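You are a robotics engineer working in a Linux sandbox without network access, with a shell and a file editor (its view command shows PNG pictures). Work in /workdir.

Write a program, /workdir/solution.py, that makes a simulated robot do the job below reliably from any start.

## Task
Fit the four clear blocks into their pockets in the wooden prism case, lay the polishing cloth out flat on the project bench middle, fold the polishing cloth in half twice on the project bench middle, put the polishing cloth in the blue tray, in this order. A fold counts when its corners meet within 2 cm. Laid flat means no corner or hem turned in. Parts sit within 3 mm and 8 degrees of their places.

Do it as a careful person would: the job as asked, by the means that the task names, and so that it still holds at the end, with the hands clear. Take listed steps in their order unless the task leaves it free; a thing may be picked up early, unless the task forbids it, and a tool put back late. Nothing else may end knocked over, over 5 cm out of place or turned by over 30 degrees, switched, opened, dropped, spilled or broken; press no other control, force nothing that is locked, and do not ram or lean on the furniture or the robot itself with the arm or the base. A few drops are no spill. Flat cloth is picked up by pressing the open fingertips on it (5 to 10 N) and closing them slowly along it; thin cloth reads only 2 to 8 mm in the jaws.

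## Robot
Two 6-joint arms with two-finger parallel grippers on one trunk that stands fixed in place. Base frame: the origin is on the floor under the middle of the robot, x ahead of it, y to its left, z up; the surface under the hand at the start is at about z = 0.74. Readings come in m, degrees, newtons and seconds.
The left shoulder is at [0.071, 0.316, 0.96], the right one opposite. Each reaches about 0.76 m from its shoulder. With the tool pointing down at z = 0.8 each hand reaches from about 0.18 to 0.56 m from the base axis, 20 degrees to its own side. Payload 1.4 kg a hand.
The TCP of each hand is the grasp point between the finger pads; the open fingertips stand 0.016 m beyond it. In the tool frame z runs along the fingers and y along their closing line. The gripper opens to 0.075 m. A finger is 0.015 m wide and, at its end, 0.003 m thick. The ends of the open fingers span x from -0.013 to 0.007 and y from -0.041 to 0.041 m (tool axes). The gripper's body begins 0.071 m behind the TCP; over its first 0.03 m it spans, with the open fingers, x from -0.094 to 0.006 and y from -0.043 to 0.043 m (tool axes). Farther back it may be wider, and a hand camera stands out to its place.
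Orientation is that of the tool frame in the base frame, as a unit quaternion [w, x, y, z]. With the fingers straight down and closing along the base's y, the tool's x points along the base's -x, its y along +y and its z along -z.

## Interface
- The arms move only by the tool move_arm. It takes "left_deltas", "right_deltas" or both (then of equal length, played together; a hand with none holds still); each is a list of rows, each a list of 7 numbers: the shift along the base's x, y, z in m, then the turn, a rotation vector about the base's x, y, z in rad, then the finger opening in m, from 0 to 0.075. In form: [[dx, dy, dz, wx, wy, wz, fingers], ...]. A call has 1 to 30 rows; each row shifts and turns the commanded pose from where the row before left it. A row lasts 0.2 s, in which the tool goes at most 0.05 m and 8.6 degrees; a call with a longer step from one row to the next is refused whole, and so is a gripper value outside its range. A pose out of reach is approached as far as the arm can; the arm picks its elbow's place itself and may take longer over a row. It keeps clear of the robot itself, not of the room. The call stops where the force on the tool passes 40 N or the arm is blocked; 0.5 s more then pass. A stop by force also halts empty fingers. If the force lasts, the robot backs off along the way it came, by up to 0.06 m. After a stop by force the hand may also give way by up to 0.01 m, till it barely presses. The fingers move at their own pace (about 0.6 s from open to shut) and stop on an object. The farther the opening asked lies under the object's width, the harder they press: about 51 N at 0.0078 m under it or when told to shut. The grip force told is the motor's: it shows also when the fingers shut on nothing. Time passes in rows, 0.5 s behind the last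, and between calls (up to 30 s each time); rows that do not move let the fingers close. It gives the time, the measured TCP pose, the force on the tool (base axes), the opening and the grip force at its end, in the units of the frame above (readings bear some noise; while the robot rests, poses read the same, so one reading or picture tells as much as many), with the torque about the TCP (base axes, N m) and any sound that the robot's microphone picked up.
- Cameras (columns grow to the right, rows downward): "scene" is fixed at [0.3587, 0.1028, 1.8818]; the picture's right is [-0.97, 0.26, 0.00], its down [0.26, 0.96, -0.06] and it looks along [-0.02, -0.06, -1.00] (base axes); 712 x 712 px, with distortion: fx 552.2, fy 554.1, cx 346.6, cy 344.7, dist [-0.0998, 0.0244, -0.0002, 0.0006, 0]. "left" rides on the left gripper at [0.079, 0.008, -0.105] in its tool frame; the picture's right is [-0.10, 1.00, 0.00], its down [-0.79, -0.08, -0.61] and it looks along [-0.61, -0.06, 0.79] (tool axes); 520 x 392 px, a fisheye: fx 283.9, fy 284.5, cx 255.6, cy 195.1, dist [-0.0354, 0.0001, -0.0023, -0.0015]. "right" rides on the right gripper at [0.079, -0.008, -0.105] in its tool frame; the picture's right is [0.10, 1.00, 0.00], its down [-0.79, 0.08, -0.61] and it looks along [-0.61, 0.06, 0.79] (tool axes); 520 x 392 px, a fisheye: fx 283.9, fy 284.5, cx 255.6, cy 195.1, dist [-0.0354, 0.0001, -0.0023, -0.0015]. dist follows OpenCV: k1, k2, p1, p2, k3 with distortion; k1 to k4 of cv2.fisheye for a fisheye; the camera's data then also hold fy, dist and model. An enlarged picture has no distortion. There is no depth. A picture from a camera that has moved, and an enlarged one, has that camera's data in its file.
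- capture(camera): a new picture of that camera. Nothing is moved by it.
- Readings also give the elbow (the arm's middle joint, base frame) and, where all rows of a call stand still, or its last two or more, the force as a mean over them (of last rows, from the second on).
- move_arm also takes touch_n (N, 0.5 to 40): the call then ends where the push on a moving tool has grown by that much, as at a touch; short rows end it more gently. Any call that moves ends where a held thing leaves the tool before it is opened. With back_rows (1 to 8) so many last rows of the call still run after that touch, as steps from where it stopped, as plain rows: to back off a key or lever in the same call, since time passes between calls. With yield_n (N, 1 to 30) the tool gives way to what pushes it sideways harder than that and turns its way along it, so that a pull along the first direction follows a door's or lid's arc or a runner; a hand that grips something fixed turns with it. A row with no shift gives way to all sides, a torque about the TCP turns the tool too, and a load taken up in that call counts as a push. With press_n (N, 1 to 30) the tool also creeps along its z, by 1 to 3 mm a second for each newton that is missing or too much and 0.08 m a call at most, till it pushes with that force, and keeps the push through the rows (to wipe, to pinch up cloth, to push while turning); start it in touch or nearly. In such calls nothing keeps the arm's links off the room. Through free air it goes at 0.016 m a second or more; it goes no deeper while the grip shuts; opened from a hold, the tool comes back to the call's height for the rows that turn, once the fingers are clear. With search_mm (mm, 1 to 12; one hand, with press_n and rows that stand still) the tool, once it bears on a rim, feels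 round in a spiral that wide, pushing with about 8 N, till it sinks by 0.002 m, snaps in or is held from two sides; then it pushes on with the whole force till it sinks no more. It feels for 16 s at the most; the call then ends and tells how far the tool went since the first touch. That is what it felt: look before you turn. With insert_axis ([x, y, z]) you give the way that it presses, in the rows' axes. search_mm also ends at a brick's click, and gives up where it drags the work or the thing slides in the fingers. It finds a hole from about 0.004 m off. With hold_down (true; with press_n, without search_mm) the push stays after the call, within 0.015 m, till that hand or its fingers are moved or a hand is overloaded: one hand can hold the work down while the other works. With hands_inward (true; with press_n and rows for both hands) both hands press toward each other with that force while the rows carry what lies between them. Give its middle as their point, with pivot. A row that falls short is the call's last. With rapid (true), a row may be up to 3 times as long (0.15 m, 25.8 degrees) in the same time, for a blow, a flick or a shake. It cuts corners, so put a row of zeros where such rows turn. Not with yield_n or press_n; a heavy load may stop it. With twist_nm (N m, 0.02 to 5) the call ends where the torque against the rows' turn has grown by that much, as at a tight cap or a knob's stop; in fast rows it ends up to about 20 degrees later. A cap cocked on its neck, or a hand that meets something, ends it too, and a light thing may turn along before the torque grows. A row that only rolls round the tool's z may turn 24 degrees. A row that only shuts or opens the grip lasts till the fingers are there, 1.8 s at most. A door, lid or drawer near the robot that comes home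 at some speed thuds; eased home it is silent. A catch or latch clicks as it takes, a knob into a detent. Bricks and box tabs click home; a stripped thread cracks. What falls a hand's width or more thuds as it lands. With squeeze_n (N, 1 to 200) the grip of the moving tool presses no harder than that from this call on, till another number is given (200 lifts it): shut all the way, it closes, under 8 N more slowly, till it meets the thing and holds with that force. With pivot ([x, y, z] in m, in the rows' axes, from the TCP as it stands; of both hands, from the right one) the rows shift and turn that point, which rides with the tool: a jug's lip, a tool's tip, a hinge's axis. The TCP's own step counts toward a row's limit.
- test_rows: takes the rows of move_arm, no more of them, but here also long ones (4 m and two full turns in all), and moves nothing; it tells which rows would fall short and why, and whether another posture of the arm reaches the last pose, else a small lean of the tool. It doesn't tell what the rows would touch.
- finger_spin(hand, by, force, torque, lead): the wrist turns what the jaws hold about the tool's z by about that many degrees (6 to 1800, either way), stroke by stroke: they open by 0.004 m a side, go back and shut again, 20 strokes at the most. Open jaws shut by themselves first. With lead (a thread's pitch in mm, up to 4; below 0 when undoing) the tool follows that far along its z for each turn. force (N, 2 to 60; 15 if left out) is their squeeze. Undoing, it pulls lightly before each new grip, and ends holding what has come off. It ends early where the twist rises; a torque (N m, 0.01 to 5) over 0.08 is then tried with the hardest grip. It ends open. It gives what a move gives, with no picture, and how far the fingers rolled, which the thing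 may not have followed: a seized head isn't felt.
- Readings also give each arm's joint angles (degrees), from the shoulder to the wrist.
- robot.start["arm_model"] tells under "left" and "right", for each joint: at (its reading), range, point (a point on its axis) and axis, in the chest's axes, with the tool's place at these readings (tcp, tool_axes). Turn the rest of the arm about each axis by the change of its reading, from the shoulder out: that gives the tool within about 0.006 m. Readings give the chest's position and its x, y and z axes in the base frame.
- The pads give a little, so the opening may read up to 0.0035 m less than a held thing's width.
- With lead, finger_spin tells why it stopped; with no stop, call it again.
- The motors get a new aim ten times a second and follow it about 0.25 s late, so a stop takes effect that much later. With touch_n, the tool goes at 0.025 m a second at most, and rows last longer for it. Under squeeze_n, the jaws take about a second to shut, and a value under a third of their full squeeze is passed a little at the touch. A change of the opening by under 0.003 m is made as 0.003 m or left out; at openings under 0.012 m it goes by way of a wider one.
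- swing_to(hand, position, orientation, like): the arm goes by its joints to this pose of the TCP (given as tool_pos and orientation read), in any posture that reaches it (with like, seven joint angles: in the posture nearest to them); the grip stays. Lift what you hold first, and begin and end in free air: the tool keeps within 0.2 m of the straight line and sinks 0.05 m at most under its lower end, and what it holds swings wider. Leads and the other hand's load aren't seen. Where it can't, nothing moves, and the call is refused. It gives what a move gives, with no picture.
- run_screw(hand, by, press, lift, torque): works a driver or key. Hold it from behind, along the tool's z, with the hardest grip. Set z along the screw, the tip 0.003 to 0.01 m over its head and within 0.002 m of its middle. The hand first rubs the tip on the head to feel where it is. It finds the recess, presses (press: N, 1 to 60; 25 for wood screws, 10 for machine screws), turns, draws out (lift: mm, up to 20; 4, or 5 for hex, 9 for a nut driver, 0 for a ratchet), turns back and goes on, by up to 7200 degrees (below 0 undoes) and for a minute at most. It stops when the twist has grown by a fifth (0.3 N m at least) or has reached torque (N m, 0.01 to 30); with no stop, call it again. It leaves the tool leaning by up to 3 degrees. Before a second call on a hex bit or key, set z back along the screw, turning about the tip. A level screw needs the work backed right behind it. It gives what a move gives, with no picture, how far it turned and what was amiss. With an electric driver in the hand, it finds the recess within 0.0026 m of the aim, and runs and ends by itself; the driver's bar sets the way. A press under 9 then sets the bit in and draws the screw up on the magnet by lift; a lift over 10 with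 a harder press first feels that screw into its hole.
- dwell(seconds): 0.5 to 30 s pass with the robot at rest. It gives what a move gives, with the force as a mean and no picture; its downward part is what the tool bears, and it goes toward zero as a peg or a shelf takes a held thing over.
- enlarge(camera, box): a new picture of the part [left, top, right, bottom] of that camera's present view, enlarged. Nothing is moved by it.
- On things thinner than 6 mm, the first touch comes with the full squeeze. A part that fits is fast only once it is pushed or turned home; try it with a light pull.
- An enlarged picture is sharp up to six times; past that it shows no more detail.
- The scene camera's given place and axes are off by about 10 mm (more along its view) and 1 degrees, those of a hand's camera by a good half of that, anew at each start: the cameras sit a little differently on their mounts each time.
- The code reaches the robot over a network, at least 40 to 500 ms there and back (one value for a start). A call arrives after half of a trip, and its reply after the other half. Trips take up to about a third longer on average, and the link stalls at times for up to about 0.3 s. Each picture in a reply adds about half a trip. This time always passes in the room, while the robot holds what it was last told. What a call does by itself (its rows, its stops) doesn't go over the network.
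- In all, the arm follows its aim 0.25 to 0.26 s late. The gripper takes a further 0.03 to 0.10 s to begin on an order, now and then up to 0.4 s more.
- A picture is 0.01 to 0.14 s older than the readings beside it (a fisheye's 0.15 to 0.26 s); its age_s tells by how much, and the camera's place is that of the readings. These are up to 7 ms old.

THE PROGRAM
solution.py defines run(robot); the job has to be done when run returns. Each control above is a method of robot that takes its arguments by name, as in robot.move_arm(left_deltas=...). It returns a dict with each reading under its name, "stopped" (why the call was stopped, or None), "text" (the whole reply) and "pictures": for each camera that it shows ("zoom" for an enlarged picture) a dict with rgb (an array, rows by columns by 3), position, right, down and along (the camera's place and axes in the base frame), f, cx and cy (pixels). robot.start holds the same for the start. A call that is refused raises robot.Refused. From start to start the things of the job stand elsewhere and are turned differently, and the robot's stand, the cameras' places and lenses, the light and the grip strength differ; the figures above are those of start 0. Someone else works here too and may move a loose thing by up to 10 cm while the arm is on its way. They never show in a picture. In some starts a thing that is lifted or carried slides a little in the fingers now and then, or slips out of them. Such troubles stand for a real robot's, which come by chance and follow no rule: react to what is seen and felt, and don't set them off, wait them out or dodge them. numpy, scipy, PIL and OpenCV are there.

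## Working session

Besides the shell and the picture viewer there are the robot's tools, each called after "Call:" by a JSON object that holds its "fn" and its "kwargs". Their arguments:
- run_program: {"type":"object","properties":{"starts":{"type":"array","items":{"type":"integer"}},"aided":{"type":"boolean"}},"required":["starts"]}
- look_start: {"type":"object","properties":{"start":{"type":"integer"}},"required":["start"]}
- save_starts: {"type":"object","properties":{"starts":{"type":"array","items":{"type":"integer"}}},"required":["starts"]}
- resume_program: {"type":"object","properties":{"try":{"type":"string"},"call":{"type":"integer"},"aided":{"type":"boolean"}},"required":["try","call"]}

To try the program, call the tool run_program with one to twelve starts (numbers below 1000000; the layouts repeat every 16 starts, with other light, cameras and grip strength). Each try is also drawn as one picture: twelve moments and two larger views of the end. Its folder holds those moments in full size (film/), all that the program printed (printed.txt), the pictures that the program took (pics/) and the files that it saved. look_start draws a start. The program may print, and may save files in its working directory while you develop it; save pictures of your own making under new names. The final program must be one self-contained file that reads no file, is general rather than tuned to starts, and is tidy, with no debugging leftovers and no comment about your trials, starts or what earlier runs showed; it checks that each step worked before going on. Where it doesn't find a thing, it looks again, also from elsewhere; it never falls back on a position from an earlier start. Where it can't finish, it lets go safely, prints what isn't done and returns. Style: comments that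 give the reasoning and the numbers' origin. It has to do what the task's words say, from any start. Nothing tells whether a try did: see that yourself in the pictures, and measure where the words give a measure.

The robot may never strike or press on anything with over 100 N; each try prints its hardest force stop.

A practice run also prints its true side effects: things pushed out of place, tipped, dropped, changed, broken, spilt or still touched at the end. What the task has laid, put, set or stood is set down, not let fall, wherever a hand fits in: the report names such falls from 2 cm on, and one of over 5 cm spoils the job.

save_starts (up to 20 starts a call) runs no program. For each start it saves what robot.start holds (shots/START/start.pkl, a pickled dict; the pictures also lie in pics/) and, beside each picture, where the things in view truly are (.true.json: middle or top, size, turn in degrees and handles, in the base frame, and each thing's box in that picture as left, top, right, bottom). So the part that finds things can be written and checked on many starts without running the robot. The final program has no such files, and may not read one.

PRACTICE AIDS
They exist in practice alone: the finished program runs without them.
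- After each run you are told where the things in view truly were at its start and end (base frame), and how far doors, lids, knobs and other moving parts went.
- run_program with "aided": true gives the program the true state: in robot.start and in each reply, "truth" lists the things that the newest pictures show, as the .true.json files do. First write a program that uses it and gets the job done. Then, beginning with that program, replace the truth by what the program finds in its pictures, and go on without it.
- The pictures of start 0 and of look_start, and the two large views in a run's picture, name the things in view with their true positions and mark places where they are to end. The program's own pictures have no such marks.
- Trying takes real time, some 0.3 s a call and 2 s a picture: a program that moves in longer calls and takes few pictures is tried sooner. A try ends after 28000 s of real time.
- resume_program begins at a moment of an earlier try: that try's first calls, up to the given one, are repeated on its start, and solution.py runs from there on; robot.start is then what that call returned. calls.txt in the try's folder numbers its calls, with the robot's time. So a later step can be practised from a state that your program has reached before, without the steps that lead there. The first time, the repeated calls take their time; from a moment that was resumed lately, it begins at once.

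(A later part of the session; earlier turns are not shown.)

```bash
cd /workdir; ls; wc -l src/[a-z]_*.py src/dev.py src/e41.py; cat src/e41.py; cat src/dev.py
```

```text
__pycache__
bak
both.sh
build.sh
last.sh
log.txt
mk.sh
pics
runs
shots
solution.py
src
start0
v
   275 src/a_geom.py
   238 src/b_motion.py
   293 src/c_fit.py
    86 src/d_calib.py
    82 src/e_room.py
    99 src/f_blocks.py
   172 src/g_plan.py
   141 src/h_setup.py
   361 src/i_blockjob.py
   123 src/j_cloth.py
   264 src/k_clothhands.py
   411 src/l_clothjob.py
    69 src/dev.py
    20 src/e41.py
  2634 total
def run(robot):
    robot=Rec(robot); rig=Rig(robot); place=Place(rig)
    key=tuple(np.round(robot.start['pictures']['scene']['position'],3).tolist()); s=KEYS.get(key,0)
    try:
        place.get_ready(); log('ready',robot.n,robot.last.get('t'),_tm.time()-robot.t0)
        robot.note('cal',hands=[(h.base,h.offsets,h.mount) for h in rig.hands],scene=rig.scene.T,front=place.room.front,left=place.room.left,things={n:T for n,(p,T) in place.room.things.items()})
        try:
            BlockJob(place).work()
        except Trouble as e: log('BLOCKS FAILED',e)
        log('blocks done',robot.n,robot.last.get('t'),_tm.time()-robot.t0)
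        job=ClothJob(place); job.slant=(0,0.004)[s%2]; log('slant',job.slant)
        job.make_room()
        lie=job.fold_twice(job.centre(job.lay_out()))
        if lie:
            lie=job.feed_top(job.feed_top(lie,0.012),0.018)
            job.put_away(lie)
        job.tray_back(); place.park()
    except Exception:
        import traceback; log(traceback.format_exc())
    log('end',robot.n,_tm.time()-robot.t0)

# ---- development only
import pickle as _pk, time as _tm
class Rec:
    """wraps the robot; logs all replies"""
    def __init__(s, robot):
        s.r=robot; s.start=robot.start; s.Refused=robot.Refused; s.n=0; s.f=open('log.pkl','wb'); s.truth={}
        s.keep('start',{},robot.start); s.t0=_tm.time()
    def keep(s,name,kw,r):
        for t in r.get('truth',[]): s.truth[t['name']]=t
        d={k:v for k,v in r.items() if k!='pictures'}
        d['pictures']={c:{a:b for a,b in p.items() if a!='rgb'} for c,p in r.get('pictures',{}).items()}
        _pk.dump((s.n,name,kw,d),s.f); s.f.flush()
    def note(s,_n,**kw):
        _pk.dump((s.n,'note:'+_n,kw,{}),s.f); s.f.flush()
    def __getattr__(s,name):
        f=getattr(s.r,name)
        def g(**kw):
            r=f(**kw); s.n+=1; s.last=r; s.keep(name,kw,r); return r
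        return g
np.set_printoptions(precision=4,suppress=True,linewidth=170)
_LOG=[None]
def log(*a):
    if _LOG[0] is None: _LOG[0]=open('log.txt','w')
    print(*a,file=_LOG[0]); _LOG[0].flush()
S6=vec(1e3,1e3,1e3,57.3,57.3,57.3)
def szoom(rig,c,half):
    u=rig.scene.project(vec(*c)); k=half*rig.scene.f[0]/np.linalg.norm(rig.scene.T[:3,3]-vec(*c))
    return rig.robot.enlarge(camera='scene',box=[int(v) for v in np.clip(np.r_[u-k,u+k],0,711)])
def quick(robot):
    """Rig and Place with a stored calibration (or a new one); also after a resume. -> robot,rig,place,start number"""
    resumed='scene' not in robot.start.get('pictures',{}) or robot.start.get('t',0)>0
    class Shim:
        def __getattr__(s,n): return getattr(robot,n)
    shim=Shim()
    if resumed:
        st=dict(robot.dwell(seconds=0.5)); st['pictures']={c:robot.capture(camera=c)['pictures'][c] for c in ('scene','left','right')}; shim.start=st
    rb=Rec(shim); rig=Rig(rb)
    if resumed:
        for h in rig.hands:
            h.grip=0.0 if h.opening<0.008 else h.opening
            x,y,z,w=Rotation.from_matrix(h.reading[:3,:3]).as_quat(); h.command,h.aim,h.lead=h.reading,h.at,np.zeros(6)
            rig.note(rb.swing_to(hand=h.side,position=h.command[:3,3].tolist(),orientation=[float(v) for v in (w,x,y,z)]))
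    place=Place(rig); key=tuple(np.round(rb.start['pictures']['scene']['position'],3).tolist())
    if key in CALS:
        s,hands,scene,corner=CALS[key]
        for h,c in zip(rig.hands,hands):
            q=h.joints(h.aim); h.base,h.offsets,h.mount=[np.array(a) for a in c]; h.aim=h.pose_at(q)
        rig.scene.T=np.array(scene)
        place.room.front,place.room.left=corner or find_bench_corner(rig.look())
    else:
        s=KEYS.get(key); place.get_ready()
    rb.note('cal',hands=[(h.base,h.offsets,h.mount) for h in rig.hands],scene=rig.scene.T,front=place.room.front,left=place.room.left)
    return rb,rig,place,s
def truth_log(rig,tag,lie=None):
    t=rig.robot.truth.get('polishing cloth')
    extra=''
    if lie is not None:
        q,flaw=lie.quadrangle(); extra=f'share {lie.share:.2f} quad {(side_lengths(q)*1e3).round()} flaw {flaw*1e3:.0f}'
    if t:
        C=np.array(t['own_corners']); D=cdist(C,C)*1e3
        extra+=f" open {t['lies_open']} top {t['top_z']} mid {C.mean(0)[:2].round(3)} d01,23,12,03,02,13 {np.array([D[0,1],D[2,3],D[1,2],D[0,3],D[0,2],D[1,3]]).round()}"
        if tag in('hang','fold1','turned','fold2','tray','shoved','fed'): extra+=f' C {((C-C.mean(0))*1e3).round().astype(int).tolist()}'
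    log(rig.robot.n,'==',tag,extra,[h.opening for h in rig.hands] if tag=='hang' else '')
def fold_log(rig,tag,poses):
    rig.robot.capture(camera='right'); C=np.array(rig.robot.truth['polishing cloth']['own_corners']); D=cdist(C,C)*1e3
    P=[fingertip(T) for T in poses.values()]; a=heading(P[1]-P[0]); R=np.array([along(a-math.pi/2),along(a),EZ]); o=(P[0]+P[1])/2*vec(1,1,0)+EZ*BENCH_Z
    rig.robot.note('fold',tag=tag,P=P,C=C)
    log('   ',rig.robot.n,tag,[h.opening for h in poses],((C-o)@R.T*1e3).round().astype(int).tolist(),np.array([D[0,1],D[2,3],D[1,2],D[0,3],D[0,2],D[1,3]]).round())
```

```bash
cd /workdir; cat src/l_clothjob.py
```

```text
# ---------------------------------------------------------------------------
# The cloth: laying it out, folding it, and putting it away
# ---------------------------------------------------------------------------

NEARLY_OPEN = 0.72
ROUNDS = 13
SQUARE = np.array([[1, 1, 0], [-1, 1, 0], [-1, -1, 0], [1, -1, 0]]) * SIDE / 2

# How the hands take the line to be folded: how far from its ends, with what opening and push,
# and between which readings the jaws hold all plies.
Pinch = namedtuple("Pinch", "inset span force least most")
ONE_PLY = Pinch(0.012, 0.043, 10.0, 0.0007, OPEN)
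TWO_PLIES = Pinch(0.016, 0.054, 15.0, 0.00205, 0.0052)

# How the folded cloth is laid: where its middle is to be, the crease's heading, to which side of that the hands
# draw it (1: left), how far their wrists are tipped that way, and over what distance they come down.
Lay = namedtuple("Lay", "middle heading way roll run")


class ClothJob(ClothHands):
    def __init__(self, place):
        super().__init__(place)
        self.left, self.right = self.rig.hands
        self.lane = None        # where the cloth's middle is to be while it is being laid out
        self.tray_moved = np.zeros(3)
        self.surround = None
        self.let_go_at = []     # (place, worth as a corner) where the hands last held the cloth
        self.trail = None       # the direction in which it trailed from there
        self.hems = []          # for each hem by which it was hung while nearly open, whether that was the near one

    def look(self):
        """How the cloth lies, by an enlarged picture with the arms out of the way."""
        for board_in_view in (False, False, True):
            self.place.park(board_in_view)
            plan = self.place.bench_map(self.rig.look())
            for blob in blobs_in(ndimage.binary_opening(plan.logs[..., 0] - plan.logs[..., 1] > CLOTH_RED, iterations=3), 0.004, plan.step)[:1]:
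                surround = (hull_of(plan.xy[blob])[:, None] + arc(0.035, 0, 315, 7)).reshape(-1, 2)
                self.surround = at_height(surround, BENCH_Z)
                lie = Lie(self.rig.look(None, self.surround), surround.min(0) - 0.015, surround.max(0) + 0.015, plan.bare[0] - plan.bare[1])
                self.rig.robot.note('lie', tag=self.tag, low=surround.min(0), high=surround.max(0)); truth_log(self.rig, self.tag, lie)
                return lie
        raise Trouble("the cloth can't be seen")

    def still_lies(self, lie):
        """Someone may have moved the cloth while the hands were on their way."""
        area = lie.strayed(self.rig.look(None, self.surround)); log('   strayed', round(area * 1e6))
        return area < 0.0004

    def find_tray(self):
        for board_in_view in (False, True):
            self.place.park(board_in_view)
            found = self.place.find(TRAY)
            if found:
                return self.place.enter(TRAY, found[0])
        raise Trouble("the tray can't be seen")

    def slide_tray(self, shift):
        """Takes the tray by the middle of its right wall and slides it along the bench; says whether it came along."""
        rig, hand, T = self.rig, self.right, self.find_tray()
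        yaw = wrap(yaw_of(T), math.pi / 2)
        wall = T[:3, 3] + along(yaw - math.pi / 2) * (TRAY_SIDE / 2 - 0.002) + 0.011 * EZ
        self.facing_play = 3 * DEG
        self.hover(self.poses_for({hand: Goal(wall, yaw)})[1], 0.035)
        if fit_shape(TRAY, T, [rig.look()], (0.004,), LEVEL * 1e-4)[1] < 0.2:
            log('   tray gone')  #dev
            return False        # someone has moved it meanwhile
        self.lead({hand: Goal(wall, yaw)}, speed=0.08)
        rig.set_grip(hand, 0, rows=5)
        log('   tray grip', hand.opening, hand.force)  #dev
        held, start = 0.001 < hand.opening < 0.008, hand.at[:3, 3]      # its wall reads 2.7 mm
        if held:
            self.lead({hand: Goal(wall + shift, yaw)}, speed=0.1)
            self.tray_moved += (hand.at[:3, 3] - start) * vec(1, 1, 0)
        rig.set_grip(hand, 0.035, rows=3)
        self.lead({hand: goal_of(raised(hand.aim, 0.07))._replace(lean=None)})
        return held and np.linalg.norm((self.find_tray()[:3, 3] - T[:3, 3] - shift)[:2]) < 0.02

    def make_room(self):
        """Chooses a lane for laying out. The bench's middle is to the robot's left, so the lane is as far to the
        right of it as the right arm's reach demands. The tray is slid aside if it is in the way."""
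        room = self.room
        self.place.survey()
        room.things.pop("cloth", None)
        rim = at_height(round_the_rim(SQUARE[:, :2] * 1.06, 0.02)[0], 0.005)
        # The hands can't begin to lay the cloth down nearer than 0.215 m, and must draw it out by some centimetres.
        x, middle = max(0.26, room.front + 0.025) + SIDE / 2, room.left - 0.59

        def fault(lane):
            reach = np.linalg.norm((lane + SQUARE[3] - self.right.shoulder)[:2])
            return (((lane[1] - middle) / 0.06) ** 2 + (max(0, reach - 0.59) / 0.02) ** 2
                    + 8 * (1 - room.clearance(lane + rim, ("tray",), bench=False) / 0.03) ** 2)

        self.lane = min((vec(x, middle + aside, BENCH_Z) for aside in np.arange(-0.11, 0.045, 0.005)), key=fault)
        for _ in range(3):
            tray = apply(self.place.pose_of(TRAY), at_height(round_the_rim(TRAY.outline, 0.01)[0], 0.01))
            # Cloth that is pinched off its corners hangs out by up to 7 cm. The bench is 1.19 m long.
            shift = max(self.lane[1] - SIDE / 2 - 0.08 - tray[:, 1].max(), room.left - 1.18 - tray[:, 1].min()) * EY
            while shift[1] < 0 and min(room.clearance(tray + shift * share, ("tray",), bench=False) for share in (0.3, 0.65, 1)) < 0.004:
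                shift[1] += 0.01
            log('lane', self.lane[:2], 'middle', room.left - 0.59, 'shift', shift, list(room.things))  #dev
            if shift[1] > -0.02 or self.slide_tray(shift):
                return

    def tray_back(self):
        for _ in range(3):
            if np.linalg.norm(self.tray_moved) > 0.015:
                self.slide_tray(-self.tray_moved)
        if np.linalg.norm(self.tray_moved) > 0.04:
            raise Trouble("the tray can't be slid back")

    # Laying out. Hung from two points and drawn over the bench, a cloth trails its true corners last,
    # and they lie open. Hung from two neighbouring corners, it comes down flat.

    def choose_tips(self, lie):
        """The two tips that are likeliest to be neighbouring corners: their worth, the facing across
        the line between them, and the poses for pinching them."""
        rated = []
        for tip in lie.tips():
            held = [worth for place, worth in self.let_go_at if np.linalg.norm(place - tip.place) < 0.07 and lie.share < 0.85]
            worth = min([tip.clean] + held)
            score = 2 * worth - sum(np.linalg.norm(place - tip.place) < 0.03 for place in self.missed)
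            if self.trail is not None and lie.share < 0.7:
                behind = lie.rim @ self.trail
                score += 0.8 * ((tip.place @ self.trail - behind.min()) / np.ptp(behind)) ** 2
            rated.append((tip.place, worth, score, bool(held) and worth < 0.3))
        options = []
        for (a, worth_a, score_a, stale_a), (b, worth_b, score_b, stale_b) in itertools.permutations(rated, 2):
            distance, facing = np.linalg.norm(b - a), wrap(heading(b - a) - math.pi / 2)
            if 0.15 < distance < 0.43 and abs(facing) < 105 * DEG:
                score = score_a + score_b - 3 * (stale_a and stale_b and lie.share < 0.7) + 2 * math.exp(-((distance - SIDE) / 0.1) ** 2)
                if lie.share > 0.3:     # a hem is straight, and the hands lay best going away from the robot
                    score += math.exp(-(lie.bulge(a, b) / 0.03) ** 2) - 3 * ((lie.middle - a) @ along(facing)[:2] > 0)
                options.append((score, (a, b), (worth_a, worth_b), facing))
        best = (-5,)
        self.facing_play = 30 * DEG
        for score, places, worths, facing in sorted(options, key=lambda option: -option[0]):
            if score < best[0]:
                break
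            grips = {hand: self.grip_for(hand, lie, place, facing) for hand, place in zip((self.right, self.left), places)}
            score -= 0.2 * sum(strain for strain, _ in grips.values())
            poses = {hand: T for hand, (_, T) in grips.items()}
            if score > best[0] and space_between(*(hand.bulk(T) for hand, T in poses.items())) > 0.015:
                best = (score, dict(zip(grips, worths)), facing, poses)
        log(' tips', [(r[0].round(3).tolist(), round(r[1], 2), round(r[2], 2), r[3]) for r in rated])
        if len(best) == 1:
            raise Trouble("no two corners of the cloth can be reached")
        log(' pair', round(best[0], 2), [fingertip(T)[:2] for T in best[3].values()], round(best[2] / DEG))
        return best[1:]

    def choose_hem(self, lie, corners):
        """Of a cloth that is nearly open, the near or the far hem, whichever has the better corners.
        Gives their worth, the facing across the hem, and the poses for pinching them."""
        self.facing_play, options = 15 * DEG, []
        for a, b in itertools.permutations(corners, 2):
            facing = wrap(heading(b - a) - math.pi / 2)
            if np.linalg.norm(b - a) < 1.1 * SIDE and abs(facing) < 50 * DEG:
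                grips = {hand: self.grip_for(hand, lie, lie.rim_from(place)[0], facing) for hand, place in zip((self.right, self.left), (a, b))}
                # With both fingertips on the cloth, a pinch is 31 mm from a corner that is sound.
                flaws = vec(*(np.linalg.norm(fingertip(T)[:2] - place) - 0.031 for (_, T), place in zip(grips.values(), (a, b))))
                # The corners that trail come to lie open, so the hems take turns. The near one is best taken last:
                # its pinches leave it a little short, as the inner ply of the second fold should be.
                near = (a + b)[0] / 2 < lie.middle[0]
                cost = (flaws.max() + flaws.sum() + 0.002 * sum(strain for strain, _ in grips.values())
                        + 0.02 * self.hems.count(near) + 0.02 * (self.hems[-1:] == [near]) - 0.01 * near)
                options.append((cost, {hand: float(flaw < 0.012) for hand, flaw in zip(grips, flaws)}, facing, {hand: T for hand, (_, T) in grips.items()}))
                log('  hem', ((a + b) / 2).round(2), (flaws * 1e3).round(), round(cost, 3))  #dev
        return min(options, key=lambda option: option[0])[1:]

    def hang(self, lie, worths, facing, poses):
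        """Lifts the cloth by two pinches, stretches it, and draws it out along the lane."""
        self.rig.robot.note('pair', G=list(poses.values()))
        hands, tips = list(poses), {hand: fingertip(T) for hand, T in poses.items()}
        self.hover(poses)
        if not self.still_lies(lie):
            return
        if not self.pinch(poses):
            self.missed += [tips[hand][:2] for hand in hands if not self.holds(hand)]
            self.undo_pinch({hand: np.zeros(3) for hand in hands}); log(' missed')
            return
        # A pinched hem that is turned over stays turned in, so the hands draw the cloth the way it leaves them.
        # A heap is drawn toward the robot, which leaves its true corners where they are best taken next.
        way = 1 if lie.share > 0.3 and (lie.middle - tips[self.right][:2]) @ along(facing)[:2] < 0 else -1
        last = self.lane[0] + SIDE / 2 - 0.005 if way > 0 else max(0.255, self.room.front + 0.04)
        first = last - way * 0.385
        twist = {hand: wrap(stance_of(T)[0] - facing) for hand, T in poses.items()}
        # It is the cloth that is to come down on the lane, wherever the pinches are in it.
        aside = ((tips[self.left] + tips[self.right])[:2] / 2 - lie.middle) @ along(facing + math.pi / 2)[:2]
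        y = self.lane[1] + np.clip(aside, -0.035, 0.05) * (lie.share > NEARLY_OPEN)

        def station(x, z, span):
            return {hand: Goal(vec(x, y + hand.sign * span / 2, BENCH_Z + z), twist[hand]) for hand in hands}

        span = np.linalg.norm(tips[self.left] - tips[self.right]) - PINCH_SPAN
        inward = along(facing + math.pi / 2) * PINCH_SPAN / 2
        self.lead({hand: Goal(tips[hand] + 0.09 * EZ - 0.04 * way * along(facing) - hand.sign * inward, facing + twist[hand]) for hand in hands},
                  station(first + 0.11 * way, 0.37, span), speed=0.16)
        span = self.stretch(span)
        # The cloth hangs 0.29 to 0.33 m long, and up to 7 cm less under a pinch that is not at a corner.
        # Its lower hem must meet the bench at a shallow slant, or it is tucked under.
        low = station(first + 0.16 * way, 0.265, span) if min(worths.values()) > 0.5 else station(first + 0.21 * way, 0.215, span)
        end = station(last, 0.006, min(span, SIDE - 0.03))
        if not self.lead(station(first, 0.345, span), station(first, 0.315, span), low, station(last - 0.02 * way, 0.02, min(span, SIDE - 0.03)), end):
            self.lead(end)
        log(' laid', way, round(span, 3), [hand.opening for hand in hands], list(worths.values()))
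        self.let_go_at = [(fingertip(hand.at)[:2], worths[hand]) for hand in hands]
        self.trail, self.missed = vec(-way, 0), []
        self.hems = self.hems + [way < 0] if lie.share > NEARLY_OPEN else []
        self.undo_pinch({hand: EY * hand.sign * (span < SIDE - 0.04) for hand in hands})

    def iron(self, lie, corner):
        """Smooths out a corner that is curled: the jaws open on the cloth, so that one finger pins it
        while the other wipes outward. Says whether a hand could reach."""
        foot = lie.rim_from(corner)[0]
        short = np.linalg.norm(corner - foot)
        outward = unit(at_height([corner - foot + 0.012 * unit(corner - lie.middle)], 0)[0])
        tip = at_height([foot], BENCH_Z)[0] - outward * np.clip(short + 0.008, 0.03, 0.04)
        strain, hand, T = self.across([tip, tip + outward * 0.035], outward)
        log(' iron', hand.side, round(strain, 1), corner.round(2), round(short * 1e3))  #dev
        if strain > 12 or self.room.clearance(at_height([corner], BENCH_Z + 0.004) + outward * 0.025, bench=False) < 0.012:
            return False
        self.rig.robot.note('pair', G=[T])  #dev
        self.stroke(hand, T, outward, (0.014, OPEN), 7)
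        return True

    def lay_out(self):
        """Gives the cloth's lie once it is flat."""
        ironed = 0
        for attempt in range(ROUNDS):
            self.tag = f'r{attempt}'
            lie = self.look()
            if lie.share < NEARLY_OPEN:
                self.hang(lie, *self.choose_tips(lie))
                continue
            corners = lie.full_square()
            gaps = cdist(corners, lie.rim).min(1)
            log('  gaps', corners.round(2).tolist(), (gaps * 1e3).round(), round(lie.shortfall(corners) * 1e3))
            if lie.shortfall(corners) < 0.0105 + 0.0006 * attempt:
                return lie
            if ironed < 2 and 0.009 < gaps.max() < 0.03 and self.iron(lie, corners[gaps.argmax()]):
                ironed += 1
            else:
                ironed = 0
                self.hang(lie, *self.choose_hem(lie, corners))
        raise Trouble("the cloth won't lie flat")

    def centre(self, lie):
        """Draws the flat cloth by its left hem onto the bench's middle, as far as there is room."""
        corners = at_height(lie.full_square(), BENCH_Z)
        middle, rim = corners.mean(0), at_height(lie.rim[::15], BENCH_Z + 0.005)
        want = vec(self.room.front + 0.24, self.room.left - 0.59, BENCH_Z) - middle
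        pull = np.sign(want) * np.maximum(0, np.abs(want) - 0.025)
        pull[0] = max(pull[0], 0.41 - middle[0]) * (pull[0] < 0)
        while pull[1] > 0.01 and self.room.clearance(rim + pull, ("tray",), bench=False) < 0.012:
            pull[1] -= 0.005
        log(' centre', want, pull)
        if pull[1] > 0.015:
            right, left = halving_line(corners[:, :2], 90 * DEG)
            facing = heading(left - right)
            self.shove({self.left: Goal(left - along(facing) * 0.018 + along(facing + math.pi / 2) * np.clip(-pull[0] / pull[1], 0, 0.6) * SIDE / 2,
                                        facing - math.pi * (facing > 0))}, middle, middle + pull, 0)
            self.tag = 'centred'
            return self.look()
        return lie

    # Folding. The hands pinch both ends of the line to be folded, lift it till the halves hang
    # side by side, and draw these out on the bench.

    def fold_way(self, ends, pinch, lay):
        """The stations from the pinch to the finished fold."""
        middle, angle = (ends[0] + ends[1]) / 2, heading(ends[1] - ends[0])
        span = np.linalg.norm(ends[1] - ends[0]) - 2 * pinch.inset
        onward = along(lay.heading + math.pi / 2) * lay.way
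        end = lay.middle + onward * (SIDE / 4 - pinch.span / 2)
        start = end - onward * (lay.run + 0.03)

        def station(point, z, angle, roll):
            return {hand: Goal(point + EZ * z + along(angle) * hand.sign * span / 2, angle, -lay.way * roll) for hand in (self.right, self.left)}

        # The halves hang 0.15 to 0.165 m long.
        return ([station(middle, 0, angle, 0), station(middle, 0.07, angle, lay.roll / 3),
                 station((middle + start) / 2, 0.185, (angle + lay.heading) / 2, lay.roll)]
                + [station(end - onward * back, z, lay.heading, lay.roll)
                   for back, z in ((lay.run + 0.03, 0.18), (lay.run, 0.158), (0.6 * lay.run, 0.115), (0.02, 0.02), (0, 0.008))])

    def fold(self, lie, direction, pinch, lays, slant=0.0):
        """Folds the cloth along its middle line of about this direction; says whether that was carried out."""
        for _ in range(3):
            right, left = halving_line(lie.quadrangle()[0], direction)
            aside = along(heading(left - right) - math.pi / 2) * slant
            self.facing_play = 8 * DEG
            strain = math.inf
            for lay in lays:
                option = self.steady(self.fold_way((right + aside, left - aside), pinch, lay))
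                if option[0] < strain - 2:
                    strain, stations = option
                    chosen = lay  #dev
                if strain < 8:
                    break
            log(' fold', round(strain, 1), chosen, [(round(g.facing / DEG), round(g.lean / DEG)) for g in stations[0].values()])  #dev
            poses = self.poses_for(stations[0])[1]
            self.rig.robot.note('pair', G=list(poses.values()))  #dev
            self.hover(poses, pinch.span)
            if self.still_lies(lie):
                self.pinch(poses, pinch.force)
                # The right hand has the open edge; at the other end the plies are one piece.
                for shift in (0.005, -0.003, 0.002, -0.005):
                    if self.right.opening > pinch.most:
                        self.shut_anew(self.right, shift)
                fold_log(self.rig, 'up', poses)  #dev
                if self.right.opening > pinch.least and self.holds(self.left):
                    self.lead(*stations[1:4])
                    fold_log(self.rig, 'hang', {h: h.aim for h in poses})  #dev
                    self.lead(*stations[4:])
                    self.let_go(*poses, span=0.026)
                    return True
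                self.undo_pinch({hand: np.zeros(3) for hand in poses}, pinch.span)
            lie = self.look()
        return False

    def is_folded(self, lie, length, width):
        """Whether the outline is a rectangle of this size; plies that are out of place show at its edges."""
        corners, flaw = lie.quadrangle()
        return flaw < 0.02 and np.abs(np.sort(side_lengths(corners)) - (width, width, length, length)).max() < 0.022

    def fold_twice(self, lie):
        """Gives the lie of the cloth folded twice, or None if a fold has gone wrong."""
        y = np.clip(0.11, lie.middle[1] - 0.05, lie.middle[1]) - 0.02
        lays = [Lay(vec(0.42, lie.middle[1], BENCH_Z), 90 * DEG, 1, roll * DEG, 0.24) for roll in (30, 20)]
        if not self.fold(lie, 90 * DEG, ONE_PLY, lays, self.slant):
            return None
        self.tag = 'fold1'  #dev
        lie = self.look()
        if not self.is_folded(lie, SIDE, SIDE / 2):
            return None
        # The hands lay a fold best toward the robot, so the strip is given a quarter turn.
        right, left = halving_line(lie.quadrangle()[0], 90 * DEG)
        middle, facing = (right + left) / 2, heading(left - right)
        self.shove({hand: Goal(middle + along(facing) * hand.sign * 0.115, facing) for hand in (self.right, self.left)},
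                   middle, vec(max(0.43, self.room.front + 0.19), y, BENCH_Z), 5 * DEG - facing)
        self.tag = 'turned'  #dev
        lays = [Lay(vec(x, y, BENCH_Z), angle * DEG, 1, roll * DEG, 0.22) for roll in (32, 24) for angle in (100, 90) for x in (0.41, 0.39)]
        if not self.fold(self.look(), 105 * DEG, TWO_PLIES, lays):
            return None
        self.tag = 'fold2'  #dev
        return self.look()

    def feed_top(self, lie, by):
        """The top ply goes round the others and so falls short at the corners. Like a caterpillar, the
        fingers draw its slack into a pleat and push that out toward the corner."""
        corners = at_height(lie.quadrangle()[0], BENCH_Z + 0.006)
        back, crease = halving_line(corners[:, :2], 190 * DEG)
        outward = unit(back - crease)
        aside = np.cross(outward, EZ)
        tip = corners[np.argmax(corners @ (outward + aside))] - 0.05 * outward - 0.028 * aside
        strain, hand, T = self.across([tip], outward)
        log(' feed', hand.side, round(strain, 1), (stance_of(T) / DEG).round())  #dev
        self.stroke(hand, T, outward, (0.04, 0.04 - by, 0.04), 5)
        self.tag = 'fed'  #dev
        return self.look()

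    # Putting away

    def put_away(self, lie):
        """Draws the folded cloth by its last crease over the tray's rim, so that the loose plies trail."""
        toward_crease = 190 * DEG
        for attempt in range(7):
            T = self.find_tray()
            tray, yaw = T[:3, 3], wrap(yaw_of(T), math.pi / 2)
            inward = along(yaw - math.pi / 2)
            beyond = outside_by(TRAY.outline, apply(inverse(T), at_height(lie.rim, BENCH_Z)))
            log('  beyond', round(beyond.max() * 1e3))  #dev
            if beyond.max() < -0.004:
                return
            back, crease = halving_line(lie.quadrangle()[0], toward_crease)
            askew = wrap(heading(inward) - heading(crease - back))
            if abs(askew) > 22 * DEG and beyond.min() > 0 and attempt < 3:
                middle = (back + crease) / 2
                to = tray - inward * max(0.27, min(0.33, (tray - middle) @ inward))
                self.facing_play = 5 * DEG
                hand, facing = min(itertools.product(self.rig.hands, vec(-135, -90, -45, 0, 45) * DEG), key=lambda option: sum(
                    self.poses_for({option[0]: goal})[0] for goal in (Goal(middle, option[1]), Goal(to, option[1] + askew))))
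                self.shove({hand: Goal(middle, facing)}, middle, to, 1.15 * askew)     # it slips by some of the turn
                toward_crease = heading(crease - back) + 0.9 * askew
                self.tag = 'shoved'  #dev
            else:
                self.drag_in(crease + unit(back - crease) * 0.012, heading(crease - back), tray, inward)
                toward_crease = heading(inward)
                self.tag = 'tray'  #dev
            lie = self.look()
        raise Trouble("the cloth won't go into the tray")

    def drag_in(self, tip, direction, tray, inward):
        """Pinches the crease at `tip`, with one finger beyond it, and leads it to the tray's far side."""
        self.facing_play = 8 * DEG
        inside = (tip - tray) @ inward
        marks = [(out, z) for out, z in ((-0.145, 0.05), (-0.08, 0.05), (0, 0.035)) if out > inside] + [(0.078, 0.02), (0.078, 0.008)]
        tip = tip + EZ * 0.004 * (inside > -TRAY_SIDE / 2)      # the tray's floor
        _, stations = min((self.steady([{hand: Goal(tip, direction + math.pi / 2)}]
                                       + [{hand: Goal(tray + inward * out + EZ * z, heading(inward) + math.pi / 2)} for out, z in marks])
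                           for hand in self.rig.hands), key=lambda option: option[0])
        poses = self.poses_for(stations[0])[1]
        self.rig.robot.note('pair', G=list(poses.values()))  #dev
        self.hover(poses, 0.036)
        self.pinch(poses, 10)
        if min(hand.opening for hand in poses) < TWO_PLIES.least:
            self.undo_pinch({hand: np.zeros(3) for hand in poses}, 0.032)
        else:
            self.lead(*stations[1:], speed=0.08)
            self.let_go(*poses)
```

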